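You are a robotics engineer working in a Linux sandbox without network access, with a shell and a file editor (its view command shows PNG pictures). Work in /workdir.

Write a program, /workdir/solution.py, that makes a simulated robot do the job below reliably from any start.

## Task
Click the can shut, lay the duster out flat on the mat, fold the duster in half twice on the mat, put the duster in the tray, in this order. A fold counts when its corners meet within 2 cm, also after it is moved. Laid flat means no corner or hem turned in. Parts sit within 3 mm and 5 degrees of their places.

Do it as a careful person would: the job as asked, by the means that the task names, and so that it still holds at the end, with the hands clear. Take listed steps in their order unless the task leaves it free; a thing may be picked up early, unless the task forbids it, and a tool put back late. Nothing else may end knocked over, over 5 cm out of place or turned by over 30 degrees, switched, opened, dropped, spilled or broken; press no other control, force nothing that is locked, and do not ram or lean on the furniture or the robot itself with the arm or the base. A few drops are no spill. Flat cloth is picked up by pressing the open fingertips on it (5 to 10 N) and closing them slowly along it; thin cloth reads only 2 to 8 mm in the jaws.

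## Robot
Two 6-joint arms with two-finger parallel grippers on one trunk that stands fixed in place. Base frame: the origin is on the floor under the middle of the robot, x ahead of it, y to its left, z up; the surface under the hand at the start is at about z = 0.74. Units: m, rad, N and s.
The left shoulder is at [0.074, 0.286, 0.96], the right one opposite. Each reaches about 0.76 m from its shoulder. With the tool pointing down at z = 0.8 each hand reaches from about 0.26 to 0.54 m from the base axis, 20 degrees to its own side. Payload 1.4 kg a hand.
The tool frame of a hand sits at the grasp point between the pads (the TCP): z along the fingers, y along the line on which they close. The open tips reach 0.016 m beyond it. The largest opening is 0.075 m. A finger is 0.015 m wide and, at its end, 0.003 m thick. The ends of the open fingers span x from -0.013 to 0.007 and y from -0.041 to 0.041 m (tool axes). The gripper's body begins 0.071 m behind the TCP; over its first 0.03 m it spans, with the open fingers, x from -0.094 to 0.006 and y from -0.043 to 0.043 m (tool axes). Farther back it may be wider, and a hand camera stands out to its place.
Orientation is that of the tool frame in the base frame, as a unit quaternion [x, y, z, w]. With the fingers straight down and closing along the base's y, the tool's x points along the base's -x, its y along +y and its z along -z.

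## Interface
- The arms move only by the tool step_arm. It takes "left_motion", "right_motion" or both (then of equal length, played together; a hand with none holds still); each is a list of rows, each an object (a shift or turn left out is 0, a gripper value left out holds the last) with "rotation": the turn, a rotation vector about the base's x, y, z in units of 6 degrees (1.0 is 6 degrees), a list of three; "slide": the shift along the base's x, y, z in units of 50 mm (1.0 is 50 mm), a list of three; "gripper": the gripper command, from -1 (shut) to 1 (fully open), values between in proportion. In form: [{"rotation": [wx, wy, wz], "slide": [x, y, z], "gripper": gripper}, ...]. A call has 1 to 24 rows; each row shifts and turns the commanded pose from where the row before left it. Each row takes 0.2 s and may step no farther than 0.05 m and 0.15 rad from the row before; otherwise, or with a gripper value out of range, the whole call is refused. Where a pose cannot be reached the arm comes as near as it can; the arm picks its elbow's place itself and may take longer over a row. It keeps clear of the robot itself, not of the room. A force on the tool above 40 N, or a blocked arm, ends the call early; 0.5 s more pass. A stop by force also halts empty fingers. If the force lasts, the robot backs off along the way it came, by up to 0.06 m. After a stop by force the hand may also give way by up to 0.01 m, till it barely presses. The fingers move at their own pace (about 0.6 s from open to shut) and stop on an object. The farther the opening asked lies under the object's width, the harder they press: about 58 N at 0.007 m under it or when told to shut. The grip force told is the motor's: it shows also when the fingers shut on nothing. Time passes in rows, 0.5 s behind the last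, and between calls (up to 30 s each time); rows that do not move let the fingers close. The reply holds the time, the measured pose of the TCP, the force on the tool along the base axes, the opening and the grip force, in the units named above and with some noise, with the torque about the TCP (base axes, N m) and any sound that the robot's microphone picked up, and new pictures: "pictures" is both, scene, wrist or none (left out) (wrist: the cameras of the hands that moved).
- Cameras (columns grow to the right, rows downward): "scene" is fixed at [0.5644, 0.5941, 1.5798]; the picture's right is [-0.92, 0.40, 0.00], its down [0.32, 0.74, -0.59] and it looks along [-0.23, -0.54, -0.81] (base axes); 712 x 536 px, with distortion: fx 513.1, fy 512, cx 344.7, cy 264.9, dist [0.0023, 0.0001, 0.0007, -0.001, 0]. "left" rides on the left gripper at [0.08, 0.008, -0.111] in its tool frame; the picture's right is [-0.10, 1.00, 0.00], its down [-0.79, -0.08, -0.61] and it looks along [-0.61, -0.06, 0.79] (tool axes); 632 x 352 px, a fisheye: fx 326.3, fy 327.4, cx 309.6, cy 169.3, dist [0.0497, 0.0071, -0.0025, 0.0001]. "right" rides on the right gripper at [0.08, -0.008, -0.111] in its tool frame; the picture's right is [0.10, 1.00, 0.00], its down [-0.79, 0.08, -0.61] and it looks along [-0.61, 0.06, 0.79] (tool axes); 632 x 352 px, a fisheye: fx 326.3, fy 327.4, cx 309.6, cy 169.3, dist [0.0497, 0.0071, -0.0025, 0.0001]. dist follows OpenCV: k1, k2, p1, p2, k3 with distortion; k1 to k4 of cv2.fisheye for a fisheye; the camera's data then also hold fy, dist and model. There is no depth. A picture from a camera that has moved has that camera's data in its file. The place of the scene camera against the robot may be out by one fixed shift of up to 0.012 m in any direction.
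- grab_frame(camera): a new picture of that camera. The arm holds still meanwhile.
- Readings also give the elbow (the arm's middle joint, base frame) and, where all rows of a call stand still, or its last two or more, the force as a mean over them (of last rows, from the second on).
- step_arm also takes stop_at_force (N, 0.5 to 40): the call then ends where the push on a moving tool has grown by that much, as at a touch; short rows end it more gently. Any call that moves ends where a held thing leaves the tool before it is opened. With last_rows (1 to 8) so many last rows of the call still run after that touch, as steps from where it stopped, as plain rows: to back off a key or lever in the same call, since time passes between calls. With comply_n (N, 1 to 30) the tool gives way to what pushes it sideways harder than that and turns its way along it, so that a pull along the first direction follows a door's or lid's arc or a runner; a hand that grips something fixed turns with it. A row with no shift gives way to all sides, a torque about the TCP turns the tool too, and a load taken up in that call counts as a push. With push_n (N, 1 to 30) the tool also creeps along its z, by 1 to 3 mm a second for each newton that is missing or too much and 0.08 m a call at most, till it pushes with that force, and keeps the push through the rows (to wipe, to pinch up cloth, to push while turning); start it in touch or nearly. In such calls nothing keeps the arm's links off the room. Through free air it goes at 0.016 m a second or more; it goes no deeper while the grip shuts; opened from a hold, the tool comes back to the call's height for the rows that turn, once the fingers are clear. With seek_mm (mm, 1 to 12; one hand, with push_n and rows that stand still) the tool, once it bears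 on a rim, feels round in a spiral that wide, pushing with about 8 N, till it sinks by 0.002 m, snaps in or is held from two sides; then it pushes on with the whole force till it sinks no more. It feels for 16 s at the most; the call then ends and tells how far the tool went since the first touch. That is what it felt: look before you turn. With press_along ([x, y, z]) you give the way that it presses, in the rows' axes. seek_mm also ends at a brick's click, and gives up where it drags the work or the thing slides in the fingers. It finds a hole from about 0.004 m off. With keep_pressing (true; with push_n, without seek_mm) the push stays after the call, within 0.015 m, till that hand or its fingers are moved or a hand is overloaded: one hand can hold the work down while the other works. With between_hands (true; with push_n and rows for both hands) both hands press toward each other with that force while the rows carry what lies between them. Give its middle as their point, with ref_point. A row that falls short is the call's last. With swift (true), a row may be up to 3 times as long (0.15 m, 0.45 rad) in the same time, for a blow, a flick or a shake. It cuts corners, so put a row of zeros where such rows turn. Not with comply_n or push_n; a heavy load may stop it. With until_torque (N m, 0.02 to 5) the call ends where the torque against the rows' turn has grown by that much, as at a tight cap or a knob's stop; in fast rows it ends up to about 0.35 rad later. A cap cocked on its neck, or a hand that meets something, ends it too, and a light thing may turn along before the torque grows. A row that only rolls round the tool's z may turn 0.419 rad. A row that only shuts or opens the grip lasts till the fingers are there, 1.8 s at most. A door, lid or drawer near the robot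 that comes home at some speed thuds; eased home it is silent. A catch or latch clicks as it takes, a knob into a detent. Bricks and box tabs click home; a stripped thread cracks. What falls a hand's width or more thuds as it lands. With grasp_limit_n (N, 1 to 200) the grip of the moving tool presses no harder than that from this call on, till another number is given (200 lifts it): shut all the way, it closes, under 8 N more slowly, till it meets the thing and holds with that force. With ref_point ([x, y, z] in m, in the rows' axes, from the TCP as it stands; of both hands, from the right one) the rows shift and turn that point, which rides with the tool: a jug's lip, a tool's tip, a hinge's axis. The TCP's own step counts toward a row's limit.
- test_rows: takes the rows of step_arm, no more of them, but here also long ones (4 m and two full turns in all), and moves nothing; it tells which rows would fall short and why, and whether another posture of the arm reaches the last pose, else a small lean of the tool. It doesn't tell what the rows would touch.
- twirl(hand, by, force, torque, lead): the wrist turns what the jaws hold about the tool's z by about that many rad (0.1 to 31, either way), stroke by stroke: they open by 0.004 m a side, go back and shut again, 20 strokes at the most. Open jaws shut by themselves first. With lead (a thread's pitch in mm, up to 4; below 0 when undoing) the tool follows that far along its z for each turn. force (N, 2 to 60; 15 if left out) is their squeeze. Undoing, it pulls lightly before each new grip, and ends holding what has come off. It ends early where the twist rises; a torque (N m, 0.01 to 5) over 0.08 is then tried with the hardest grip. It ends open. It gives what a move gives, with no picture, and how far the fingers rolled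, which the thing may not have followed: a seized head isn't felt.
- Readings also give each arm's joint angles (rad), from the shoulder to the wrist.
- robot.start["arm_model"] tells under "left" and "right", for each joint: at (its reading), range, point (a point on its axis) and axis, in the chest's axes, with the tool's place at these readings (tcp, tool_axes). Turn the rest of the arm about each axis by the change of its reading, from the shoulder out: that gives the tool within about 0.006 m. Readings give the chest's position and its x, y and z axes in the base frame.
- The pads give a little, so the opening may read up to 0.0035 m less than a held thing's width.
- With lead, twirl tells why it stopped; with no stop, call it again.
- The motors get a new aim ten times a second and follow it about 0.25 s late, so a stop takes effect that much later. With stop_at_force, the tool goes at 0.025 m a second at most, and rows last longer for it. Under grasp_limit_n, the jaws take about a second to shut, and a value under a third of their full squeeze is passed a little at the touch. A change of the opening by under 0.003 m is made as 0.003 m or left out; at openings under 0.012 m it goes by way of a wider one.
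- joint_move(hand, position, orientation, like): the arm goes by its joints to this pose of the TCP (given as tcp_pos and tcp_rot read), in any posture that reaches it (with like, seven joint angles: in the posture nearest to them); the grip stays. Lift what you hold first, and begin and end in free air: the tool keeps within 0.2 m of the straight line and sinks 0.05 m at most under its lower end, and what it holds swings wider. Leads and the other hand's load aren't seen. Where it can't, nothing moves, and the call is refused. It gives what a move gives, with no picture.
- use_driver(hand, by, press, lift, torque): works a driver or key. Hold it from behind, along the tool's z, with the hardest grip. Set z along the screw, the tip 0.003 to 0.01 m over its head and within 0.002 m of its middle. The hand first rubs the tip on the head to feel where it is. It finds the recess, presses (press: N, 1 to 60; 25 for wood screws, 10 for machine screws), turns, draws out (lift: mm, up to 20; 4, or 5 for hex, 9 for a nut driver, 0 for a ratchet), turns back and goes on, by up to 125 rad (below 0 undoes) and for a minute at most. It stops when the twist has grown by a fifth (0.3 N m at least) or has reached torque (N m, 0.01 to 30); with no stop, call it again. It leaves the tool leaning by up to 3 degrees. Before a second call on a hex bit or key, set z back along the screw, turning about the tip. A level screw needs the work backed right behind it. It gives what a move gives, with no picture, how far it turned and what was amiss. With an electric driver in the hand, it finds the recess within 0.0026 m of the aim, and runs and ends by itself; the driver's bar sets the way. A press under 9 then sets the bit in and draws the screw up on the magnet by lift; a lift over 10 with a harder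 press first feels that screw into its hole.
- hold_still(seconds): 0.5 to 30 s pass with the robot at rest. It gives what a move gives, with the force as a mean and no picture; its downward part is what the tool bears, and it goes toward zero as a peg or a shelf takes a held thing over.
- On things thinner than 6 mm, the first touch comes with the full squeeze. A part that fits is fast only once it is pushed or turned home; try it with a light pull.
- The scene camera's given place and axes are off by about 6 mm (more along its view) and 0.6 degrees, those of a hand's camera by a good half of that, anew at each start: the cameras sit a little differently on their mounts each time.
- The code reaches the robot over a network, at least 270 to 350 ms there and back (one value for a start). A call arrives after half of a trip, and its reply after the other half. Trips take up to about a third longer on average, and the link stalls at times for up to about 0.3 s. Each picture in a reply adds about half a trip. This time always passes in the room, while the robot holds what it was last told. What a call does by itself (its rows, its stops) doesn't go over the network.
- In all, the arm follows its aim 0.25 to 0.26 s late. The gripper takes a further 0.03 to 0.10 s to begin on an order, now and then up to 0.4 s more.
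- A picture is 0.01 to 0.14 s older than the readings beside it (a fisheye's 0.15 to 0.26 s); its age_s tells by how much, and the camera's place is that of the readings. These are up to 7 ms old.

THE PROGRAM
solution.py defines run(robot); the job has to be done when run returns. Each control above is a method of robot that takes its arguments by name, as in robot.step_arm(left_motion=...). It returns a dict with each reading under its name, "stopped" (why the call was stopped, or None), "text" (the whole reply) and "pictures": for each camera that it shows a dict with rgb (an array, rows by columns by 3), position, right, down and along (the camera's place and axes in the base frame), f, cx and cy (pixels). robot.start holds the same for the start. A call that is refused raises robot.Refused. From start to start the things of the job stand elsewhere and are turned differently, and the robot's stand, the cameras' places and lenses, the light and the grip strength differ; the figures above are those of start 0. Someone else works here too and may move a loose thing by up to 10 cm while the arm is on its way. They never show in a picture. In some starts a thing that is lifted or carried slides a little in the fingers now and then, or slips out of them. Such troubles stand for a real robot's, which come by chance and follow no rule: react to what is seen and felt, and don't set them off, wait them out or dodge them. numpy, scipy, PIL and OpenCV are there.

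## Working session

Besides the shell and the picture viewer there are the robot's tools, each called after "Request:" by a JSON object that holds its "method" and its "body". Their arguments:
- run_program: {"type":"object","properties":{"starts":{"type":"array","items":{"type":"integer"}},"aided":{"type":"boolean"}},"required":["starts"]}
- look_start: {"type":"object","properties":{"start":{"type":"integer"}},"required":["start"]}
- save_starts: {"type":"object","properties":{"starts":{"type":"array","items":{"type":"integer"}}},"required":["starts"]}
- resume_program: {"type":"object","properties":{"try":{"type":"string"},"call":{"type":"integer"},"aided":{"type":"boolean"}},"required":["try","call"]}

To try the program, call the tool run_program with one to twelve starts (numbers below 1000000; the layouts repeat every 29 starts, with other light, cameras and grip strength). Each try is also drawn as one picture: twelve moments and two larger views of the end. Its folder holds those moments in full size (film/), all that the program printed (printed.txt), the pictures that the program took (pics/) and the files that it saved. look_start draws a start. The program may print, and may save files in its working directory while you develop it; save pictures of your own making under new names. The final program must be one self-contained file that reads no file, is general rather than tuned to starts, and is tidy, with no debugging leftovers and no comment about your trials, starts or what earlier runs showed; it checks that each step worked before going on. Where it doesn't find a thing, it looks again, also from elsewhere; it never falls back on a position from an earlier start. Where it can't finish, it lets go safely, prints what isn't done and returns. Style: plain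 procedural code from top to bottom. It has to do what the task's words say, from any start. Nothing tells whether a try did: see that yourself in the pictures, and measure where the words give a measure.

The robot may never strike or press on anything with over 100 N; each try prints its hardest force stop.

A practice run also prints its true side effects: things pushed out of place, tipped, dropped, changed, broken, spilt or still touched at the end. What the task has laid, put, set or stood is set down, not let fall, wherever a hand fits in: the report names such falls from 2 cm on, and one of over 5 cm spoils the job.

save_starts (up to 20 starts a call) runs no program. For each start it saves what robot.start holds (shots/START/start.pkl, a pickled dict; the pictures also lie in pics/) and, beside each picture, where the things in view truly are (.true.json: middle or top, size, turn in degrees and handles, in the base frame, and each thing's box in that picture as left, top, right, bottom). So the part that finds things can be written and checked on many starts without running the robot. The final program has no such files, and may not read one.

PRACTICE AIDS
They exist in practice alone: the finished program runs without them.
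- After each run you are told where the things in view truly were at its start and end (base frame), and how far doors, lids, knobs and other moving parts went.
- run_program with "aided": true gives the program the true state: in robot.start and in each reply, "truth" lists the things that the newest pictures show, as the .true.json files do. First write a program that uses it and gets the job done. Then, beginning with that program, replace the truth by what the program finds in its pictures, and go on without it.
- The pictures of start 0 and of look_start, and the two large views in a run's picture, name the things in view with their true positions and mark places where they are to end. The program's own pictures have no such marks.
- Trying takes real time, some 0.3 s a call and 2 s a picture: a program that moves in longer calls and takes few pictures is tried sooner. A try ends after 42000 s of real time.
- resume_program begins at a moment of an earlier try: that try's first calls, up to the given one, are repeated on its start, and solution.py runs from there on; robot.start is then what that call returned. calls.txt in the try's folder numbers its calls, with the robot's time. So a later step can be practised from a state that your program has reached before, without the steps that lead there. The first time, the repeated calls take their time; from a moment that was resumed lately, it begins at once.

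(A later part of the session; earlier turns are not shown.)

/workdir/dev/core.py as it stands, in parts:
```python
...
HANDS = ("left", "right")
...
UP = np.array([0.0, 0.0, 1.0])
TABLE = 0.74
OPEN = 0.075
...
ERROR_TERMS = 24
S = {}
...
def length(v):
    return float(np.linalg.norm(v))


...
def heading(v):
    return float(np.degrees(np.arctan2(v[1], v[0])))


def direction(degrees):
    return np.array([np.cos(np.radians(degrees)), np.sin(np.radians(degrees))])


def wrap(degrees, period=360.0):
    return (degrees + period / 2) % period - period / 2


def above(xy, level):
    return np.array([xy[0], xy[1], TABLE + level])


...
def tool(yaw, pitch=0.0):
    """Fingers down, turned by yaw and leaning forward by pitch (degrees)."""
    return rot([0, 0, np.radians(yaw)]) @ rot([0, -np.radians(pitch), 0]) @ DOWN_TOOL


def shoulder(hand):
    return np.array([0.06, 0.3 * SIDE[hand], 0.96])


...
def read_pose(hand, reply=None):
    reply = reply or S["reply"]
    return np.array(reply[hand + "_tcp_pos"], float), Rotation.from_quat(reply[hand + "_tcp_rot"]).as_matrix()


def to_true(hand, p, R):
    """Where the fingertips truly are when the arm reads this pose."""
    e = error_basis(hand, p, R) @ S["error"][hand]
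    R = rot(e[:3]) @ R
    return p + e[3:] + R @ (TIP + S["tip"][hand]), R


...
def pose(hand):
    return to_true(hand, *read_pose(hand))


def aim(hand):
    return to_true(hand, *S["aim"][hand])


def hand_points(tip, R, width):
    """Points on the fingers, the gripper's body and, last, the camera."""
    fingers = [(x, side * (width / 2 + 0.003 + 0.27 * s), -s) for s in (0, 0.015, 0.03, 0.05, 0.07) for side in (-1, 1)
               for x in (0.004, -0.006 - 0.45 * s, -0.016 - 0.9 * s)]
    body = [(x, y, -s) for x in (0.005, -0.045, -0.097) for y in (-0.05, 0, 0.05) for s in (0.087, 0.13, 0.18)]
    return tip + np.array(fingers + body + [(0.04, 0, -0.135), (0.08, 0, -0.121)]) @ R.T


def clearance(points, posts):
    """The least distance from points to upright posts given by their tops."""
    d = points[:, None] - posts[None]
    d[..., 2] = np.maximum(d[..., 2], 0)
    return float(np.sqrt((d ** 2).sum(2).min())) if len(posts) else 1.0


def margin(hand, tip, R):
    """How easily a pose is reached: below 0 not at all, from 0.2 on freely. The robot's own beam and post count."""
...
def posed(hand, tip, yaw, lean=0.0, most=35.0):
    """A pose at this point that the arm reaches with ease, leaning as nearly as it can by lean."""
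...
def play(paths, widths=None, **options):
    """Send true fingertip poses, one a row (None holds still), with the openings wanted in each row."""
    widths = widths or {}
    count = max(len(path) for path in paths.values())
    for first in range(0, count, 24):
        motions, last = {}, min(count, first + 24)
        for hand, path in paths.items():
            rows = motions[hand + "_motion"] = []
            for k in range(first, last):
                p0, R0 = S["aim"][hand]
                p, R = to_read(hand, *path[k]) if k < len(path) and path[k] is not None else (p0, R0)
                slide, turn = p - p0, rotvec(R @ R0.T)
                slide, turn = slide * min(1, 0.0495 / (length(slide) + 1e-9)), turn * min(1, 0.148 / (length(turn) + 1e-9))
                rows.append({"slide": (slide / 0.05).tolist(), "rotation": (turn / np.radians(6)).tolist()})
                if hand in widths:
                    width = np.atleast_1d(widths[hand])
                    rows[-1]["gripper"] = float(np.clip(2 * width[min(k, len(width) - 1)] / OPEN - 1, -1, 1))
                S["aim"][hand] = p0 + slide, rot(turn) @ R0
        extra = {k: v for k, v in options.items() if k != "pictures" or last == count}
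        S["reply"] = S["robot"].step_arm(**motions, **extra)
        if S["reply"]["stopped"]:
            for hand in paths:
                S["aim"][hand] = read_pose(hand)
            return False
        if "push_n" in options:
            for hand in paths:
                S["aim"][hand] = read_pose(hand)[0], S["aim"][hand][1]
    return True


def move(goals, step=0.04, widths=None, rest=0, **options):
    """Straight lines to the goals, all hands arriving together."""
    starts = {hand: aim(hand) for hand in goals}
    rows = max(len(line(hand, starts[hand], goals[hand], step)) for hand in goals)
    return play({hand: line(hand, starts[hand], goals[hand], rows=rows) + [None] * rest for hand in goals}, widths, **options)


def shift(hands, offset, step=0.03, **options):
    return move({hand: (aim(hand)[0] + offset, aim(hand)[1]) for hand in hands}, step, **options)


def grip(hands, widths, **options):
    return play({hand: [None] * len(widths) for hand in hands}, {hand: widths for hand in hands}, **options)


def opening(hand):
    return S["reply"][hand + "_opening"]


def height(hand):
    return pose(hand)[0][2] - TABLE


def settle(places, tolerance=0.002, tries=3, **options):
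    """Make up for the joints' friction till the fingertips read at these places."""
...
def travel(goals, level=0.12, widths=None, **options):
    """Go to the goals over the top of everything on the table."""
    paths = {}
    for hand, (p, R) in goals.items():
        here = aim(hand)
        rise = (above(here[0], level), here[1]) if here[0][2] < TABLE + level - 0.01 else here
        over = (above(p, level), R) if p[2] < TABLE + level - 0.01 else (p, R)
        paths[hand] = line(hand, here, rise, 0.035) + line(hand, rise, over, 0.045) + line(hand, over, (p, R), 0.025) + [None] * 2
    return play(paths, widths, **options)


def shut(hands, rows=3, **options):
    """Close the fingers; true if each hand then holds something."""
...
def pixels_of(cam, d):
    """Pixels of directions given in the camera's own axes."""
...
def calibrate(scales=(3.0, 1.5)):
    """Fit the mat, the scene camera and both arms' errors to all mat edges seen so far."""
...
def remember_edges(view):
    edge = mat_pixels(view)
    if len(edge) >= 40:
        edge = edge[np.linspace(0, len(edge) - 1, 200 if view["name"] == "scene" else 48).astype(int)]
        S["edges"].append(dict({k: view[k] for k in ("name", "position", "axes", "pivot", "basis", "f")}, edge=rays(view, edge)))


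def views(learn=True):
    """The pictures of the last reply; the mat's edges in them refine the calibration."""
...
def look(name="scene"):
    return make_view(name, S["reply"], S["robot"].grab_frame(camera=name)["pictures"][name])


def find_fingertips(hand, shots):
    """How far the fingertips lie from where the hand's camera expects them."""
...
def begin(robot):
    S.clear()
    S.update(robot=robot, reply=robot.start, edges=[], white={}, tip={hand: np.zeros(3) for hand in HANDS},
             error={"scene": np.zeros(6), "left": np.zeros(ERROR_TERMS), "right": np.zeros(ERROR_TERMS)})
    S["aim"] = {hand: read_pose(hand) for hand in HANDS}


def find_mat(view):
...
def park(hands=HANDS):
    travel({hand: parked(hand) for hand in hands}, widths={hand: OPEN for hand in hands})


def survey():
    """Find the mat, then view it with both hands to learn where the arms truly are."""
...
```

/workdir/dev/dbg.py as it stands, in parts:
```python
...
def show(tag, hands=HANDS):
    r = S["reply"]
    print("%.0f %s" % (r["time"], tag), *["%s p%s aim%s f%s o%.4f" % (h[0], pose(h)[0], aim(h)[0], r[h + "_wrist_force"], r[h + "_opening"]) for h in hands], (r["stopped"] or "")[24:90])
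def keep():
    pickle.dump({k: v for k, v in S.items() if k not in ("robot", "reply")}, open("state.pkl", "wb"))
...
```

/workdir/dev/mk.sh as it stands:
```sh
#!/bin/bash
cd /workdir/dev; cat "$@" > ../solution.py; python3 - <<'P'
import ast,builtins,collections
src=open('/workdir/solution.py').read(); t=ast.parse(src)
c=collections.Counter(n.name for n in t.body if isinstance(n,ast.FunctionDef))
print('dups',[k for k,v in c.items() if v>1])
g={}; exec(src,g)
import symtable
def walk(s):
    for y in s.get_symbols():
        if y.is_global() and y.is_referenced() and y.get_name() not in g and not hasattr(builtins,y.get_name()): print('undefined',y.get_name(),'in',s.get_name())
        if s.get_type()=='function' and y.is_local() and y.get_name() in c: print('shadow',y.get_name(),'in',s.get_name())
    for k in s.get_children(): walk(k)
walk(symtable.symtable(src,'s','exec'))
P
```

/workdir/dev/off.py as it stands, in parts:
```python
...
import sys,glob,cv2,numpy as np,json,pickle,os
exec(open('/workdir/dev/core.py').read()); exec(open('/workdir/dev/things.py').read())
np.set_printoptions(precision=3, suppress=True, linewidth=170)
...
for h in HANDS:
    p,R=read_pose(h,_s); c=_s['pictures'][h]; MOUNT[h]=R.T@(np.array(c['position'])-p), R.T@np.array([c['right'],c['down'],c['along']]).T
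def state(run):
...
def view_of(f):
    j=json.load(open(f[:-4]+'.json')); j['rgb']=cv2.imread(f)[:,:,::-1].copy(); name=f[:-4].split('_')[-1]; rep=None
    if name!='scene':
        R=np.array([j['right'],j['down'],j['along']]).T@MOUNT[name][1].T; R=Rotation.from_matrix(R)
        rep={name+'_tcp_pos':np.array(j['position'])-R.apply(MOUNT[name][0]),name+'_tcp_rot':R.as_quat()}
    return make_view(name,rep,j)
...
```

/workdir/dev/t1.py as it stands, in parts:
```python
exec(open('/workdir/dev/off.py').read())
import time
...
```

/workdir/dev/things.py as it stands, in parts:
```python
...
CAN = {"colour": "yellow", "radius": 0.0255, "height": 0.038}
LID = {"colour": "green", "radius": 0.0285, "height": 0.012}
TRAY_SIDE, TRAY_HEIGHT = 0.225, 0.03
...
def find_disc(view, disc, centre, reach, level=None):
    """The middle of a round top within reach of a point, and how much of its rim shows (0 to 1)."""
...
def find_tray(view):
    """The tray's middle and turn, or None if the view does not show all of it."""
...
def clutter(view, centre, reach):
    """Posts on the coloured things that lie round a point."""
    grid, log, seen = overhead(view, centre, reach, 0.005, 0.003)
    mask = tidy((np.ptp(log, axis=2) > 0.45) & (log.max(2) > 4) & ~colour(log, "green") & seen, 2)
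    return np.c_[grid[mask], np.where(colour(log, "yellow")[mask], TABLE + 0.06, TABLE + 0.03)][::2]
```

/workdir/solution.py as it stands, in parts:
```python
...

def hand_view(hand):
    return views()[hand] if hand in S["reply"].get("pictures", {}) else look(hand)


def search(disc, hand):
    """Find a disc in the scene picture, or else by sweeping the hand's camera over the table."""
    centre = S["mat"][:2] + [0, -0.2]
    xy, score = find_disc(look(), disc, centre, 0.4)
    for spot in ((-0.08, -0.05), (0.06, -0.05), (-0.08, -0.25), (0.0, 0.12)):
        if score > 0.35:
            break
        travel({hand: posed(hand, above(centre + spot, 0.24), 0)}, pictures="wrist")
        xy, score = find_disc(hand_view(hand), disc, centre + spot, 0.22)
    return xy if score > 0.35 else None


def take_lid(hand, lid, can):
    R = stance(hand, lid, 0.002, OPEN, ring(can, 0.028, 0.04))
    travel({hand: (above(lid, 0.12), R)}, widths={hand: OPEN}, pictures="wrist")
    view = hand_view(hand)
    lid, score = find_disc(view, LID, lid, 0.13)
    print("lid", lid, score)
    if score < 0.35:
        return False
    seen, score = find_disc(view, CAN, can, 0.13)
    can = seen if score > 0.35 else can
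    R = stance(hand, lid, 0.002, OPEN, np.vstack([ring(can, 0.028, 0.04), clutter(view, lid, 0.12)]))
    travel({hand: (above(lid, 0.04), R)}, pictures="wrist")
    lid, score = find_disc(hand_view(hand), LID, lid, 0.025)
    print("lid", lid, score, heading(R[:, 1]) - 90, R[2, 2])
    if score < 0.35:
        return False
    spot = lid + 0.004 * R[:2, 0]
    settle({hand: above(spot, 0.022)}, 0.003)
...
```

```bash
cd /workdir/dev; python3 - <<'E'
s=open('core.py').read()
s=s.replace('''                S["aim"][hand] = read_pose(hand)[0], S["aim"][hand][1]
''','''                S["aim"][hand][0][2] = read_pose(hand)[0][2] - options["push_n"] / 800
''')
s=s.replace('''        if S["reply"]["stopped"]:
            for hand in paths:''','''        S["heard"] += str(S["reply"].get("heard") or "")
        if S["reply"]["stopped"]:
            for hand in paths:''')
s=s.replace('edges=[], white={},','edges=[], white={}, heard="",')
s=s.replace('''    return play(paths, widths, **options)


def shut(''','''    arrived = play(paths, widths, **options)
    for hand, goal in goals.items():
        if length(pose(hand)[0] - aim(hand)[0]) > 0.012 and margin(hand, *goal) > 0.05:
            S["aim"][hand] = read_pose(hand)[0], S["aim"][hand][1]
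    return arrived


def shut(''')
open('core.py','w').write(s)
s=open('things.py').read()
s+='''

def hand_view(hand):
    return views()[hand] if hand in S["reply"].get("pictures", {}) else look(hand)


def search(disc, hand):
    """Find a disc in the scene picture, or else by sweeping the hand's camera over the table."""
    centre = S["mat"][:2] + [0, -0.2]
    xy, score = find_disc(look(), disc, centre, 0.4)
    for spot in centre + [(-0.08, -0.05), (0.06, -0.05), (-0.08, -0.25), (0.0, 0.12)]:
        if score > 0.35:
            break
        travel({hand: posed(hand, above(spot, 0.24), 0)}, pictures="wrist")
        xy, score = find_disc(hand_view(hand), disc, spot, 0.22)
    return xy if score > 0.35 else None


def search_tray():
    """Find the tray in the scene picture, or else from high above with the left hand's camera."""
    tray = find_tray(look())
    for dx, dy in ((0.0, 0.3), (-0.06, 0.25), (0.06, 0.35)):
        if tray is None:
            travel({"left": posed("left", above(S["mat"][:2] + [dx + 0.03, dy], 0.36), 0, 10)}, pictures="wrist")
            tray = find_tray(hand_view("left"))
    return tray


def tray_posts(middle, turn):
    along = np.linspace(-1, 1, 21)[:, None]
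    return np.array([above(xy, TRAY_HEIGHT) for a in turn + np.arange(0, 360, 90)
                     for xy in middle + TRAY_SIDE / 2 * (direction(a) + along * direction(a + 90))])
'''
open('things.py','w').write(s)
E
cat > can.py <<'E'


# ---------------------------------------------------------------- the can

def stance(hand, places, width, posts, leans=(0, -5, 5, -10, 10, -15, 15, 20)):
    """The turn at each of these places, and one lean for all, that is easy to reach and clear of the posts."""
    def best_turn(p, lean):
        outward = heading(p - shoulder(hand))
        return min((abs(off) / 90 + 30 * max(0, 0.2 - margin(hand, p, tool(outward + off, lean)))
                    + 150 * max(0, 0.025 - clearance(hand_points(p, tool(outward + off, lean), width), posts)), outward + off)
                   for off in range(-90, 91, 15))

    options = {lean: [best_turn(p, lean) for p in places] for lean in leans}
    lean = min(leans, key=lambda lean: abs(lean) / 20 + sum(cost for cost, _ in options[lean]))
    return [tool(yaw, lean) for _, yaw in options[lean]], lean


def take_lid(hand, lid, level, can):
    """Grip the lid, which lies at this height; gives the hand's lean, or None."""
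    places, posts = [above(lid, level + 0.002), above(can, 0.032)], np.zeros((0, 3))
    for distance, reach in ((0.12, 0.13), (0.04, 0.025)):
        (R, _), lean = stance(hand, places, OPEN, posts)
        travel({hand: (places[0] - distance * R[:, 2], R)}, 0.1, {hand: OPEN}, pictures="wrist")
        view = hand_view(hand)
        lid, score = find_disc(view, LID, lid, reach, level + LID["height"])
        print("lid", lid, score, lean)
        if score < 0.35:
            return None
        places[0] = above(lid, level + 0.002)
        if level == 0:
            posts = clutter(view, lid, 0.12)
    spot = places[0] + 0.004 * R[:, 0] * [1, 1, 0]
    settle({hand: spot + 0.02 * UP}, 0.003)
    shift([hand], -0.016 * UP, 0.008, rest=1)
    if settle({hand: spot}):
        S["lid_level"] = height(hand) - level
        grip([hand], [0], grasp_limit_n=24)
    show("shut", [hand])
    return lean if 0.05 < opening(hand) < 0.064 else None


def held_lid(hand, view):
    """How far the middle of the held lid lies from the fingertips, or None if it is not there."""
    tip = pose(hand)[0][:2]
    xy, score = find_disc(view, LID, tip, 0.02, height(hand) + LID["height"] - S["lid_level"])
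    print("in hand", xy - tip, score)
    return xy - tip if score > 0.25 and opening(hand) > 0.05 else None


def seat_lid(hand, can, lean):
    """Carry the lid to the can and feel it onto the rim; gives the can's place, or None."""
    for aside, level in ((0.075, 0.085), (0.0, 0.18), (0.075, 0.085)):
        (R,), _ = stance(hand, [above(can, 0.032)], 0.06, np.zeros((0, 3)), [lean])
        side = R[:, 1] * np.sign(R[:, 1] @ (pose(hand)[0] - above(can, 0.04)))
        travel({hand: (above(can, 0.04) + aside * side - (level - 0.04) * R[:, 2] - 0.015 * R[:, 0], R)}, 0.085, pictures="wrist")
        view = hand_view(hand)
        seen, score = find_disc(view, CAN, can, 0.13)
        print("can", seen, score)
        near = score > 0.35 and length(seen - can) < 0.025
        can = seen if score > 0.35 else can
        if near:
            break
    held = held_lid(hand, view)
    if not near or held is None:
        return None
    travel({hand: (above(can - held, 0.056), R)}, 0.085, pictures="wrist")
    held = held_lid(hand, hand_view(hand))
    if held is None:
        return None
    settle({hand: above(can - held, 0.047)}, 0.0012, 4)
    grip([hand], [0] * 8, push_n=8, seek_mm=6, press_along=[0, 0, -1])
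    show("seek", [hand])
    return can


def put_lid_down(hand):
    """Set a lid that is still in the hand back on the table, and open the hand."""
    if opening(hand) > 0.02 and opening(hand) < 0.07:
        travel({hand: (S["lid_from"][0] + 0.02 * UP, S["lid_from"][1])}, 0.085)
        shift([hand], -0.025 * UP, 0.005, stop_at_force=5)
    grip([hand], [OPEN] * 2, grasp_limit_n=200)


def press_lid(hand, can):
    """Press on the lid with the fingertips; gives where it lies and the height of its top, or None."""
    R = aim(hand)[1]
    move({hand: (above(can, 0.04) - 0.045 * R[:, 2], R)}, 0.02, rest=2, pictures="wrist")
    lid, score = find_disc(hand_view(hand), LID, can, 0.025, 0.045)
    print("on can", lid, score)
    if score < 0.35:
        return None
    for force in (28, 35):
        if "snap" in S["heard"] or "click" in S["heard"]:
            break
        spot = lid + 0.004 * R[:2, 0]
        move({hand: (above(spot, 0.065), R)}, 0.02, {hand: 0.02}, rest=2)
        settle({hand: above(spot, 0.056)})
        grip([hand], [0.02] * 14, push_n=force, press_along=[0, 0, -1])
        S["lid_top"] = height(hand)
        show("press", [hand])
        move({hand: (above(aim(hand)[0], 0.09), R)}, 0.012, rest=1)
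        travel({hand: aim(hand)}, 0.05)
    return lid


def close_can():
    hand, lid, level = "right", None, 0.0
    for _ in range(6):
        if level == 0:
            park()
            can, lid = search(CAN, hand), search(LID, hand)
            if can is None or lid is None:
                continue
        lean = take_lid(hand, lid, level, can)
        S["lid_from"], S["heard"], level = pose(hand), "", 0.0
        can = None if lean is None else seat_lid(hand, can, lean)
        if can is None:
            put_lid_down(hand)
            continue
        grip([hand], [OPEN] * 2, grasp_limit_n=200)
        lid = press_lid(hand, can)
        if "snap" in S["heard"] or "click" in S["heard"]:
            S["can"] = can
            return True
        if lid is not None:
            level = S["lid_top"] - LID["height"]
    return False
E
cat > tray.py <<'E'


# ---------------------------------------------------------------- the tray

def wall_grip(tray, wall, along, flip, lean):
    """The hand's pose on one of the tray's walls."""
    middle, turn = tray
    xy = middle + (TRAY_SIDE / 2 - 0.003) * direction(turn + wall) + along * direction(turn + wall + 90)
    return above(xy, 0.013), tool(turn + wall + flip, lean)


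def slide_tray(tray, goal, posts):
    """Slide the tray by one wall; gives the hand's poses at the start and the end, or None."""
    hand = "left"
    goal = goal[0], tray[1] + wrap(goal[1] - tray[1], 90)

    def cost(choice):
        poses = [wall_grip(place, *choice) for place in (tray, goal)]
        return (abs(choice[1]) * 10 + abs(choice[3]) / 20 + 30 * max(0, 0.3 - min(margin(hand, *p) for p in poses))
                + sum(abs(wrap(heading(-R[:, 0]) - heading(p - shoulder(hand)))) / 180 for p, R in poses)
                + 150 * max(0, 0.03 - min(clearance(hand_points(*p, 0.045), posts) for p in poses)))

    choice = min(((wall, along, flip, lean) for wall in (0, 90, 180, 270) for along in (-0.06, 0, 0.06)
                  for flip in (-90, 90) for lean in (0, 10, 20)), key=cost)
    p, R = wall_grip(tray, *choice)
    print("tray", tray, goal, choice)
    travel({hand: (p + 0.035 * UP, R)}, widths={hand: 0.045})
    settle({hand: p + 0.03 * UP}, 0.004)
    if not (shift([hand], -0.028 * UP, 0.005, stop_at_force=8) and settle({hand: p}, 0.003)):
        return None
    grip([hand], [0], grasp_limit_n=25)
    show("wall", [hand])
    if not 0.0015 < opening(hand) < 0.012:
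        return None
    before, off = pose(hand), aim(hand)[0] - pose(hand)[0]
    rows = int(max(length(goal[0] - tray[0]) / 0.015, abs(goal[1] - tray[1]) / 4)) + 1
    path = [wall_grip((tray[0] + t * (goal[0] - tray[0]), tray[1] + t * (goal[1] - tray[1])), *choice) for t in np.arange(1, rows + 1) / rows]
    play({hand: [(q + off * UP, Q) for q, Q in path] + [None] * 2})
    settle({hand: path[-1][0]}, 0.004, 1)
    show("slid", [hand])
    return before, pose(hand)


def move_tray(goal, posts, tolerance):
    """Bring the tray to a place, looking after each slide. The place that it came from is kept."""
    slid = None
    for attempt in range(5):
        tray = search_tray()
        if tray is None:
            park()
            continue
        if slid and "tray_home" not in S:
            (p0, R0), (p1, R1) = slid
            back = R0 @ R1.T
            S["tray_home"] = p0[:2] + back[:2, :2] @ (tray[0] - p1[:2]), tray[1] + heading(back[:, 0])
        S["tray"], place = tray, goal(tray)
        if length(place[0] - tray[0]) < tolerance and abs(wrap(place[1] - tray[1], 90)) < 6:
            return True
        if attempt < 4:
            slid = slide_tray(tray, place, posts)
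            grip(["left"], [0.045] * 2, grasp_limit_n=200)
            shift(["left"], 0.06 * UP, 0.02)
            park()
    return False


def clear_mat():
    """Slide the tray off the mat, to its left."""
    x, y, turn, _, half = S["mat"]
    return move_tray(lambda tray: (np.array([np.clip(tray[0][0], x - 0.05, 0.5), y + half + 0.145]), np.degrees(turn)), np.zeros((0, 3)), 0.015)
E
cat > e17.py <<'E'
def run(robot):
    begin(robot); survey()
    print('CAN',close_can(),S['heard']); park()
    print('TRAY',clear_mat(),S.get('tray_home'),S['tray']); keep(); print(S['reply']['time'])
    print(move_tray(lambda t:S['tray_home'],np.zeros((0,3)),0.015))
E
./mk.sh core.py things.py can.py tray.py dbg.py e17.py
```

```text
dups []
```

Request:
{"method": "run_program", "body": {"starts": [2,7,16,21,28,14], "aided": true}}

```text
start 2: the program ran to its end; ended at 115 s after 55 calls; force stops 0; side effects: none; picture: runs/023_start2/film.png
truly, at the start (base frame, m): wax can middle [0.376, -0.19, 0.759], turned -23.0 degrees; wax can lid middle [0.358, -0.295, 0.746], turned -132.0 degrees; duster middle [0.562, -0.27, 0.761], its own corners [[0.489, -0.238, 0.741], [0.491, -0.329, 0.752], [0.577, -0.222, 0.746], [0.613, -0.17, 0.754]], 20% lying open; mat top [0.46, 0.055, 0.74], turned -90.0 degrees; tray top [0.484, 0.249, 0.744], turned -122.0 degrees; crayon middle [0.371, -0.411, 0.748], turned -20.0 degrees; tray middle [0.484, 0.249, 0.755], turned -122.0 degrees
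truly, at the end (base frame, m): wax can middle [0.376, -0.191, 0.759], turned -22.0 degrees; wax can lid middle [0.376, -0.191, 0.777], turned -115.0 degrees; duster middle [0.562, -0.27, 0.761], its own corners [[0.489, -0.238, 0.741], [0.491, -0.329, 0.752], [0.577, -0.222, 0.746], [0.613, -0.17, 0.754]], 20% lying open; mat top [0.46, 0.055, 0.74], turned -90.0 degrees; tray top [0.49, 0.247, 0.744], turned -124.0 degrees; crayon middle [0.371, -0.411, 0.748], turned -20.0 degrees; tray middle [0.49, 0.247, 0.755], turned -124.0 degrees; blue shorts middle [0.475, -0.675, 0.766], its own corners (two of the hem, then the upper outer ends) [[0.503, -0.598, 0.741], [0.511, -0.775, 0.741], [0.47, -0.664, 0.761], [0.5, -0.655, 0.768]], the middle of its top edge [0.515, -0.604, 0.765], 21% lying open
lid [ 0.358 -0.291] 0.800277054309845 0
lid [ 0.358 -0.291] 0.8663120865821838 0
33 shut r p[ 0.354 -0.292  0.742] aim[ 0.35  -0.295  0.736] f[-0.7, 0.9, 1.6] o0.0575 
can [ 0.371 -0.186] 0.7095844149589539
in hand [ 0.005 -0.001] 0.7401123046875
in hand [ 0.006 -0.001] 0.7532461285591125
49 seek r p[ 0.369 -0.185  0.77 ] aim[ 0.369 -0.185  0.77 ] f[-0.1, 0.1, 4.5] o0.0575 hand): it sank and bears again, or is held from two sides; the com
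on can [ 0.372 -0.186] 0.873397946357727
60 press r p[ 0.369 -0.188  0.78 ] aim[ 0.367 -0.19   0.746] f[-3.3, -1.3, 28.4] o0.0202 
CAN True snap
tray (array([0.479, 0.25 ]), -31.759475708007812) (array([0.479, 0.377]), np.float64(0.17022784071102137)) (270, 0, 90, 0)
80 wall l p[0.422 0.159 0.754] aim[0.42  0.166 0.748] f[-1.4, -0.5, 2.8] o0.0029 
84 slid l p[0.486 0.264 0.753] aim[0.472 0.275 0.746] f[6.3, -2.4, 4.6] o0.0030 
TRAY True (array([0.482, 0.249]), -32.68527376007198) (array([0.493, 0.372]), -2.48956298828125)
91.3
tray (array([0.493, 0.372]), -2.4895248413085938) (array([0.482, 0.249]), -32.68527376007198) (270, 0, 90, 0)
104 wall l p[0.486 0.264 0.749] aim[0.484 0.268 0.744] f[-1.6, -0.9, 0.4] o0.0029 
108 slid l p[0.423 0.155 0.749] aim[0.413 0.156 0.751] f[5.8, -1.1, 2.1] o0.0029 
True

start 7: the program ran to its end; ended at 145 s after 62 calls; force stops 0; side effects: none; picture: runs/023_start7/film.png
truly, at the start (base frame, m): wax can middle [0.273, -0.023, 0.759], turned -54.0 degrees; wax can lid middle [0.28, -0.162, 0.746], turned -143.0 degrees; duster middle [0.476, 0.008, 0.759], its own corners [[0.417, 0.015, 0.741], [0.408, -0.077, 0.75], [0.525, 0.047, 0.741], [0.432, 0.1, 0.742]], 26% lying open; mat top [0.36, 0.205, 0.74], turned -90.0 degrees; tray top [0.446, 0.475, 0.744], turned -106.0 degrees; crayon middle [0.271, -0.261, 0.748], turned -20.0 degrees; tray middle [0.446, 0.475, 0.755], turned -106.0 degrees
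truly, at the end (base frame, m): wax can middle [0.274, -0.023, 0.759], turned -55.0 degrees; wax can lid middle [0.274, -0.023, 0.777], turned 154.0 degrees; duster middle [0.476, 0.008, 0.759], its own corners [[0.417, 0.015, 0.741], [0.408, -0.077, 0.75], [0.525, 0.047, 0.741], [0.432, 0.1, 0.742]], 26% lying open; mat top [0.36, 0.205, 0.74], turned -90.0 degrees; tray top [0.45, 0.485, 0.744], turned -107.0 degrees; crayon middle [0.271, -0.261, 0.748], turned -20.0 degrees; blue shorts middle [0.375, -0.525, 0.766], its own corners (two of the hem, then the upper outer ends) [[0.403, -0.448, 0.741], [0.411, -0.625, 0.741], [0.37, -0.514, 0.761], [0.4, -0.505, 0.768]], the middle of its top edge [0.415, -0.454, 0.765], 21% lying open; tray middle [0.45, 0.485, 0.755], turned -107.0 degrees
lid [ 0.291 -0.157] 0.7977745532989502 0
lid [ 0.291 -0.157] 0.0 0
lid [ 0.328 -0.066] 0.7735740542411804 0
lid [ 0.327 -0.066] 0.8397846817970276 0
50 shut r p[ 0.329 -0.07   0.741] aim[ 0.326 -0.076  0.735] f[-0.3, 0.8, 3.1] o0.0569 
can [ 0.279 -0.021] 0.7646734118461609
in hand [0.    0.002] 0.6473997831344604
in hand [0.001 0.002] 0.6246340274810791
80 seek r p[ 0.278 -0.021  0.773] aim[ 0.277 -0.029  0.763] f[-2.4, -4.4, 7.6] o0.0569 
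on can [ 0.279 -0.02 ] 0.8149612545967102
93 press r p[ 0.282 -0.013  0.782] aim[ 0.277 -0.033  0.747] f[-2.5, -1.8, 24.9] o0.0203 
CAN True snap
tray (array([0.449, 0.481]), -16.144302368164062) (array([0.449, 0.531]), np.float64(0.26934348302967237)) (270, 0, 90, 0)
113 wall l p[0.419 0.376 0.752] aim[0.413 0.374 0.744] f[-0.9, 0.5, 1.1] o0.0029 
117 slid l p[0.458 0.42  0.753] aim[0.442 0.423 0.746] f[6.0, -0.3, 5.1] o0.0029 
TRAY True (array([0.451, 0.481]), -17.027133936964724) (array([0.464, 0.53 ]), -3.3177642822265625)
122.9
tray (array([0.464, 0.53 ]), -3.2704925537109375) (array([0.451, 0.481]), -17.027133936964724) (270, 0, 90, 0)
136 wall l p[0.455 0.421 0.75 ] aim[0.451 0.417 0.741] f[-1.0, 0.3, 1.1] o0.0029 
139 slid l p[0.419 0.377 0.749] aim[0.411 0.371 0.749] f[5.4, 1.5, 0.5] o0.0029 
True

start 16: the program ran to its end; ended at 132 s after 55 calls; force stops 0; side effects: none; picture: runs/023_start16/film.png
truly, at the start (base frame, m): wax can middle [0.38, -0.133, 0.759], turned 4.0 degrees; wax can lid middle [0.343, -0.285, 0.746], turned 61.0 degrees; duster middle [0.525, -0.232, 0.756], its own corners [[0.46, -0.195, 0.741], [0.428, -0.286, 0.751], [0.578, -0.216, 0.741], [0.534, -0.131, 0.741]], 29% lying open; mat top [0.46, 0.055, 0.74], turned -90.0 degrees; tray top [0.555, 0.282, 0.744], turned -115.0 degrees; crayon middle [0.371, -0.411, 0.748], turned -20.0 degrees; tray middle [0.555, 0.282, 0.755], turned -115.0 degrees
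truly, at the end (base frame, m): wax can middle [0.38, -0.133, 0.759], turned 4.0 degrees; wax can lid middle [0.38, -0.133, 0.777], turned 74.0 degrees; duster middle [0.525, -0.232, 0.756], its own corners [[0.46, -0.195, 0.741], [0.428, -0.286, 0.751], [0.578, -0.216, 0.741], [0.534, -0.131, 0.741]], 29% lying open; mat top [0.46, 0.055, 0.74], turned -90.0 degrees; tray top [0.558, 0.287, 0.744], turned -115.0 degrees; crayon middle [0.371, -0.411, 0.748], turned -20.0 degrees; tray middle [0.558, 0.287, 0.755], turned -115.0 degrees; blue shorts middle [0.475, -0.675, 0.766], its own corners (two of the hem, then the upper outer ends) [[0.503, -0.598, 0.741], [0.511, -0.775, 0.741], [0.47, -0.664, 0.761], [0.5, -0.655, 0.768]], the middle of its top edge [0.515, -0.604, 0.765], 21% lying open
lid [ 0.342 -0.287] 0.7983422875404358 0
lid [ 0.343 -0.286] 0.8424261808395386 0
34 shut r p[ 0.34  -0.288  0.742] aim[ 0.334 -0.288  0.736] f[-0.1, 0.1, 2.5] o0.0573 
can [ 0.375 -0.133] 0.8898179531097412
in hand [0.003 0.003] 0.6647582054138184
in hand [0.003 0.002] 0.6697416305541992
62 seek r p[ 0.373 -0.136  0.769] aim[ 0.37  -0.14   0.759] f[2.0, 3.9, 10.3] o0.0573 
on can [ 0.375 -0.133] 0.7910267114639282
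74 press r p[ 0.377 -0.133  0.78 ] aim[ 0.375 -0.122  0.745] f[-3.8, -2.2, 26.5] o0.0195 
CAN True snap
tray (array([0.547, 0.281]), -24.90478515625) (array([0.5  , 0.375]), np.float64(0.22324328816944217)) (270, 0, 90, 10)
96 wall l p[0.498 0.182 0.75 ] aim[0.499 0.18  0.748] f[-3.9, 0.9, -0.5] o0.0028 
100 slid l p[0.501 0.266 0.75 ] aim[0.489 0.271 0.754] f[5.4, -1.9, 0.3] o0.0028 
TRAY True (array([0.547, 0.277]), -25.036238755967094) (array([0.51 , 0.373]), -2.3215408325195312)
107.1
tray (array([0.51 , 0.373]), -2.353302001953125) (array([0.547, 0.277]), -25.036238755967094) (270, 0, 90, 10)
120 wall l p[0.507 0.264 0.753] aim[0.501 0.263 0.742] f[-1.2, -0.8, 5.1] o0.0028 
124 slid l p[0.505 0.181 0.753] aim[0.497 0.173 0.741] f[0.5, 2.7, 4.4] o0.0028 
True

start 21: the program ran to its end; ended at 139 s after 59 calls; force stops 0; side effects: none; picture: runs/023_start21/film.png
truly, at the start (base frame, m): wax can middle [0.376, -0.226, 0.759], turned 168.0 degrees; wax can lid middle [0.322, -0.085, 0.746], turned -122.0 degrees; duster middle [0.544, -0.151, 0.762], its own corners [[0.505, -0.119, 0.741], [0.457, -0.181, 0.756], [0.578, -0.111, 0.757], [0.607, -0.052, 0.745]], 21% lying open; mat top [0.41, 0.155, 0.74], turned -90.0 degrees; tray top [0.441, 0.404, 0.744], turned -129.0 degrees; crayon middle [0.321, -0.311, 0.748], turned -20.0 degrees; blue shorts middle [0.425, -0.575, 0.766], its own corners (two of the hem, then the upper outer ends) [[0.453, -0.498, 0.741], [0.461, -0.675, 0.741], [0.42, -0.564, 0.761], [0.45, -0.555, 0.768]], the middle of its top edge [0.465, -0.504, 0.765], 21% lying open; tray middle [0.441, 0.404, 0.755], turned -129.0 degrees
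truly, at the end (base frame, m): wax can middle [0.376, -0.226, 0.759], turned 169.0 degrees; wax can lid middle [0.376, -0.226, 0.777], turned -152.0 degrees; duster middle [0.544, -0.151, 0.762], its own corners [[0.505, -0.119, 0.741], [0.457, -0.181, 0.756], [0.578, -0.111, 0.757], [0.607, -0.052, 0.745]], 21% lying open; mat top [0.41, 0.155, 0.74], turned -90.0 degrees; tray top [0.443, 0.406, 0.744], turned -127.0 degrees; crayon middle [0.321, -0.311, 0.748], turned -20.0 degrees; tray middle [0.443, 0.406, 0.755], turned -127.0 degrees; blue shorts middle [0.425, -0.575, 0.766], its own corners (two of the hem, then the upper outer ends) [[0.453, -0.498, 0.741], [0.461, -0.675, 0.741], [0.42, -0.564, 0.761], [0.45, -0.555, 0.768]], the middle of its top edge [0.465, -0.504, 0.765], 21% lying open
lid [ 0.319 -0.083] 0.8065524101257324 0
lid [ 0.319 -0.082] 0.8726533651351929 0
41 shut r p[ 0.316 -0.085  0.74 ] aim[ 0.312 -0.088  0.736] f[1.3, 0.9, 3.6] o0.0575 
can [ 0.37  -0.225] 0.7016246318817139
in hand [0.003 0.001] 0.809002161026001
in hand [0.003 0.001] 0.7669321894645691
71 seek r p[ 0.367 -0.224  0.769] aim[ 0.367 -0.225  0.759] f[0.0, -2.3, 8.2] o0.0575 
on can [ 0.371 -0.224] 0.882203221321106
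82 press r p[ 0.366 -0.224  0.781] aim[ 0.371 -0.232  0.746] f[-2.4, 0.3, 27.7] o0.0195 
CAN True snap
tray (array([0.439, 0.404]), -38.991004943847656) (array([0.439, 0.477]), np.float64(-0.2900682842855815)) (270, 0, 90, 0)
103 wall l p[0.372 0.319 0.753] aim[0.366 0.321 0.746] f[-0.3, -0.8, 2.6] o0.0029 
108 slid l p[0.446 0.366 0.753] aim[0.43  0.368 0.747] f[6.3, -0.7, 4.2] o0.0029 
TRAY True (array([0.44 , 0.405]), -39.23603942005798) (array([0.452, 0.476]), -3.4682159423828125)
113.6
tray (array([0.452, 0.476]), -3.433624267578125) (array([0.44 , 0.405]), -39.23603942005798) (270, 0, 90, 0)
127 wall l p[0.444 0.366 0.751] aim[0.44  0.367 0.742] f[-0.7, -0.9, 1.7] o0.0029 
131 slid l p[0.372 0.321 0.75 ] aim[0.363 0.32  0.748] f[3.3, 0.6, 3.4] o0.0029 
True

start 28: the program ran to its end; ended at 115 s after 60 calls; force stops 0; side effects: none; picture: runs/023_start28/film.png
truly, at the start (base frame, m): wax can middle [0.283, -0.196, 0.759], turned -30.0 degrees; wax can lid middle [0.217, -0.286, 0.746], turned 5.0 degrees; duster middle [0.441, -0.258, 0.759], its own corners [[0.388, -0.242, 0.741], [0.371, -0.327, 0.752], [0.492, -0.225, 0.742], [0.449, -0.146, 0.744]], 24% lying open; mat top [0.36, 0.005, 0.74], turned -90.0 degrees; tray top [0.429, 0.245, 0.744], turned -64.0 degrees; crayon middle [0.271, -0.461, 0.748], turned -20.0 degrees; tray middle [0.429, 0.245, 0.755], turned -64.0 degrees
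truly, at the end (base frame, m): wax can middle [0.283, -0.196, 0.759], turned -30.0 degrees; wax can lid middle [0.217, -0.286, 0.746], turned 5.0 degrees; duster middle [0.441, -0.258, 0.759], its own corners [[0.388, -0.242, 0.741], [0.371, -0.327, 0.752], [0.492, -0.225, 0.742], [0.449, -0.146, 0.744]], 24% lying open; mat top [0.36, 0.005, 0.74], turned -90.0 degrees; tray top [0.437, 0.236, 0.744], turned -64.0 degrees; crayon middle [0.271, -0.461, 0.748], turned -20.0 degrees; tray middle [0.437, 0.236, 0.755], turned -64.0 degrees; blue shorts middle [0.375, -0.725, 0.766], its own corners (two of the hem, then the upper outer ends) [[0.403, -0.648, 0.741], [0.411, -0.825, 0.741], [0.37, -0.714, 0.761], [0.4, -0.705, 0.768]], the middle of its top edge [0.415, -0.654, 0.765], 21% lying open
lid [ 0.211 -0.29 ] 0.0 -15
lid [ 0.21  -0.289] 0.0 -15
lid [ 0.263 -0.17 ] 0.03303347900509834 -15
lid [ 0.21  -0.289] 0.0 -15
lid [ 0.21  -0.289] 0.0 -15
lid [ 0.21  -0.289] 0.0 -15
CAN False 
tray (array([0.429, 0.243]), 25.346181869506836) (array([0.429, 0.324]), np.float64(-0.7651779176366809)) (90, 0, -90, 0)
83 wall l p[0.38  0.344 0.751] aim[0.376 0.342 0.745] f[0.8, 0.3, 2.0] o0.0029 
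86 slid l p[0.43  0.431 0.751] aim[0.43  0.434 0.747] f[-4.0, -1.6, -0.1] o0.0029 
TRAY True (array([0.434, 0.241]), 25.057189660716954) (array([0.435, 0.315]), 0.0)
92.0
tray (array([0.435, 0.315]), 0.0) (array([0.434, 0.241]), 25.057189660716958) (90, 0, -90, 0)
105 wall l p[0.434 0.425 0.75 ] aim[0.429 0.42  0.741] f[-0.6, 0.0, 1.7] o0.0029 
109 slid l p[0.388 0.339 0.749] aim[0.38  0.33  0.748] f[4.3, 2.5, 1.4] o0.0029 
True

start 14: the program crashed; ended at 93 s after 40 calls; force stops 0; side effects: none; picture: runs/023_start14/film.png
truly, at the start (base frame, m): wax can middle [0.288, -0.114, 0.759], turned -30.0 degrees; wax can lid middle [0.381, -0.11, 0.746], turned -24.0 degrees; duster middle [0.557, -0.148, 0.761], its own corners [[0.466, -0.124, 0.741], [0.483, -0.217, 0.752], [0.633, -0.094, 0.741], [0.585, -0.048, 0.758]], 22% lying open; mat top [0.46, 0.105, 0.74], turned -90.0 degrees; tray top [0.396, 0.301, 0.744], turned -91.0 degrees; crayon middle [0.371, -0.361, 0.748], turned -20.0 degrees; tray middle [0.396, 0.301, 0.755], turned -91.0 degrees
truly, at the end (base frame, m): wax can middle [0.289, -0.114, 0.759], turned -30.0 degrees; wax can lid middle [0.291, -0.113, 0.782], turned -43.0 degrees; duster middle [0.557, -0.148, 0.761], its own corners [[0.466, -0.124, 0.741], [0.483, -0.217, 0.752], [0.633, -0.094, 0.741], [0.585, -0.048, 0.758]], 22% lying open; mat top [0.46, 0.105, 0.74], turned -90.0 degrees; tray top [0.396, 0.301, 0.744], turned -91.0 degrees; crayon middle [0.371, -0.361, 0.748], turned -20.0 degrees; tray middle [0.396, 0.301, 0.755], turned -91.0 degrees
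lid [ 0.379 -0.11 ] 0.8211634159088135 0
lid [ 0.38 -0.11] 0.8638415336608887 0
40 shut r p[ 0.378 -0.112  0.741] aim[ 0.375 -0.119  0.734] f[2.2, 1.7, 3.5] o0.0571 
can [ 0.287 -0.116] 0.7373086214065552
in hand [ 0.005 -0.005] 0.8269644379615784
in hand [-0.    -0.009] 0.6550790071487427
69 seek r p[ 0.289 -0.108  0.781] aim[ 0.292 -0.11   0.771] f[-0.4, 3.5, 12.0] o0.0569 
on can [ 0.292 -0.114] 0.7934432625770569
83 press r p[ 0.289 -0.116  0.789] aim[ 0.278 -0.114  0.755] f[-2.0, -2.4, 28.4] o0.0198 
Traceback (most recent call last):
  File "solution.py", line 864, in run
    print('CAN',close_can(),S['heard']); park()
                ~~~~~~~~~^^
  File "solution.py", line 749, in close_can
    lid = press_lid(hand, can)
  File "solution.py", line 726, in press_lid
    grip([hand], [0.02] * 14, push_n=force, press_along=[0, 0, -1])
    ~~~~^^^^^^^^^^^^^^^^^^^^^^^^^^^^^^^^^^^^^^^^^^^^^^^^^^^^^^^^^^^
  File "solution.py", line 219, in grip
    return play({hand: [None] * len(widths) for hand in hands}, {hand: widths for hand in hands}, **options)
  File "solution.py", line 195, in play
    S["reply"] = S["robot"].step_arm(**motions, **extra)
                 ~~~~~~~~~~~~~~~~~~~^^^^^^^^^^^^^^^^^^^^
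Refused: 35 is not a number from 1 to 30
```

```bash
cd /workdir/dev; python3 - <<'E'
import glob,cv2,numpy as np
a=sorted(glob.glob('../runs/023_start28/pics/*right.png'))[4:6]+sorted(glob.glob('../runs/023_start14/pics/*right.png'))[5:9]
ims=[cv2.resize(cv2.imread(f),(480,267)) for f in a]; print(a)
cv2.imwrite('../tmp/a.png',np.vstack([np.hstack(ims[:3]),np.hstack(ims[3:6])]))
E
```

```text
['../runs/023_start28/pics/007_right.png', '../runs/023_start28/pics/012_right.png', '../runs/023_start14/pics/012_right.png', '../runs/023_start14/pics/013_right.png', '../runs/023_start14/pics/025_right.png', '../runs/023_start14/pics/026_right.png']
```

View /workdir/tmp/a.png

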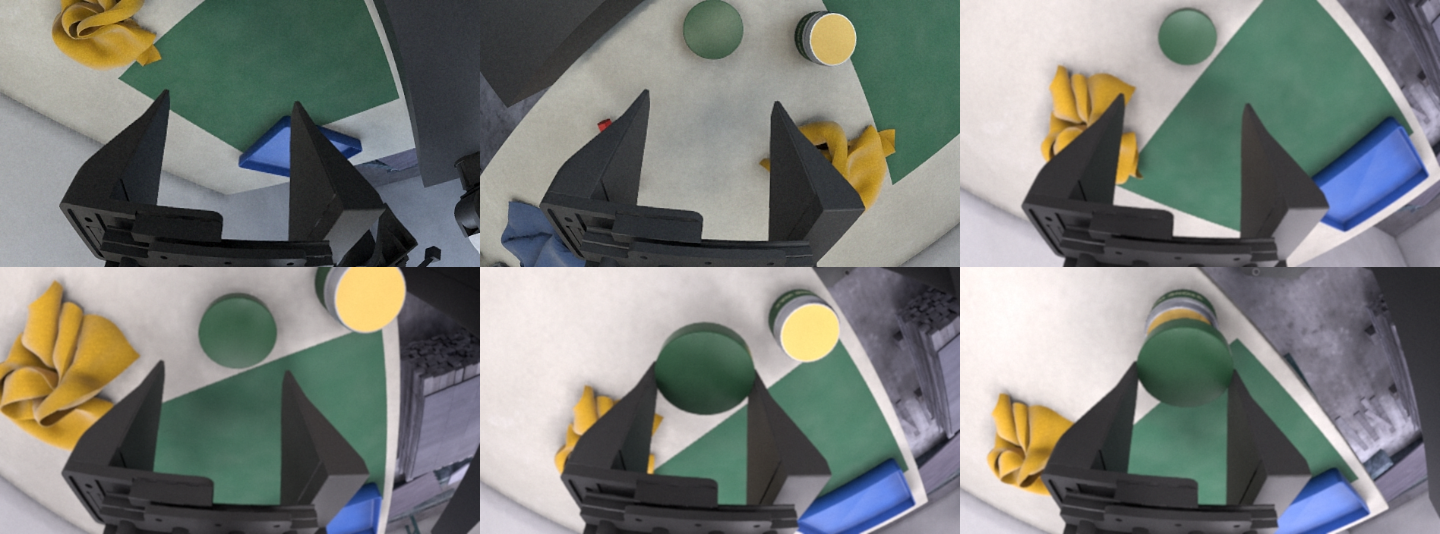

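```bash
cd /workdir/dev; cat >> off.py <<'E'
def replay_survey(run):
    fs=sorted(glob.glob(run+'/pics/*.png')); S.clear()
    S.update(edges=[], white={}, tip={hand: np.zeros(3) for hand in HANDS}, error={"scene": np.zeros(6), "left": np.zeros(ERROR_TERMS), "right": np.zeros(ERROR_TERMS)})
    fs=[f for f in fs if int(os.path.basename(f)[:3])>0]
    find_mat(view_of([f for f in fs if 'scene' in f][0])); shots={}
    for h in HANDS:
        shots[h]=[view_of(f) for f in [f for f in fs if h in os.path.basename(f)][:4]]
        for v in shots[h]: remember_edges(v)
    calibrate((40, 20, 10, 5, 3, 1.5, 1.5))
    for h in HANDS: S['tip'][h]=find_fingertips(h,shots[h])
    return shots
E
python3 - <<'E'
exec(open('/workdir/dev/off.py').read())
for n in (2,7,16,21,28,14):
    r=f'../runs/023_start{n}'; sh=replay_survey(r); print(n,S['tip'])
r='../runs/023_start14'
for k in ('025','026'):
    v=view_of(r+f'/pics/{k}_right.png'); tip,R=to_true('right',v['pivot'],v['tool'])
    for dl in (0.009,0.011,0.013):
        xy,s=find_disc(v,LID,tip[:2],0.02,tip[2]-TABLE+dl); print(k,dl,R[:2,:2].T@(xy-tip[:2]),s)
r='../runs/023_start28'; replay_survey(r); v=view_of(r+'/pics/012_right.png'); print(v['log'][40,307]-v['log'][40,307,0],v['log'][30,320]-v['log'][30,320,0],v['log'][120,307]-v['log'][120,307,0])
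E
```

```text
2 {'left': array([-0.003,  0.001,  0.004]), 'right': array([0., 0., 0.])}
7 {'left': array([0.001, 0.001, 0.006]), 'right': array([-0.001, -0.   , -0.002])}
16 {'left': array([-0.003,  0.001,  0.002]), 'right': array([-0.002,  0.001,  0.001])}
21 {'left': array([ 0.001,  0.003, -0.001]), 'right': array([-0.005,  0.   ,  0.003])}
28 {'left': array([ 0.   , -0.001,  0.004]), 'right': array([ 0.002, -0.003, -0.001])}
14 {'left': array([ 0.003,  0.002, -0.002]), 'right': array([0., 0., 0.])}
025 0.009 [-0.002 -0.007] 0.8101763129234314
025 0.011 [-0.    -0.007] 0.8291470408439636
025 0.013 [ 0.002 -0.007] 0.8563688397407532
026 0.009 [ 0.004 -0.006] 0.6569783091545105
026 0.011 [ 0.005 -0.007] 0.6651699542999268
026 0.013 [ 0.007 -0.007] 0.6076045036315918
[ 0.     0.151 -0.023] [ 0.     0.134 -0.015] [ 0.    -0.008 -0.021]
```

```bash
cd /workdir/dev; python3 - <<'E'
exec(open('/workdir/dev/off.py').read())
ims=[]
for n in (2,14,7):
    r=f'../runs/023_start{n}'; sh=replay_survey(r)['right']; view=sh[0]
    bright = np.max([v["rgb"].max(2) for v in sh], axis=0)
    tips = view["pivot"] + (np.array([[0.0065, -0.0388, 0.0135], [0.0065, 0.0388, 0.0135]])) @ view["tool"].T
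    px=pixels_of(view, (tips - view["position"]) @ view["axes"]); print(px)
    im=cv2.cvtColor(bright,cv2.COLOR_GRAY2BGR)
    for u,v in px.round().astype(int): cv2.rectangle(im,(u-30,v-30),(u+30,v+45),(0,0,255)); cv2.circle(im,(u,v),1,(0,0,255))
    ims.append(im[60:260,140:480])
cv2.imwrite('../tmp/a.png',np.hstack(ims))
E
```

```text
[[225.37  121.47 ]
 [395.015 135.735]]
[[225.37  121.47 ]
 [395.015 135.735]]
[[225.37  121.47 ]
 [395.015 135.735]]
```

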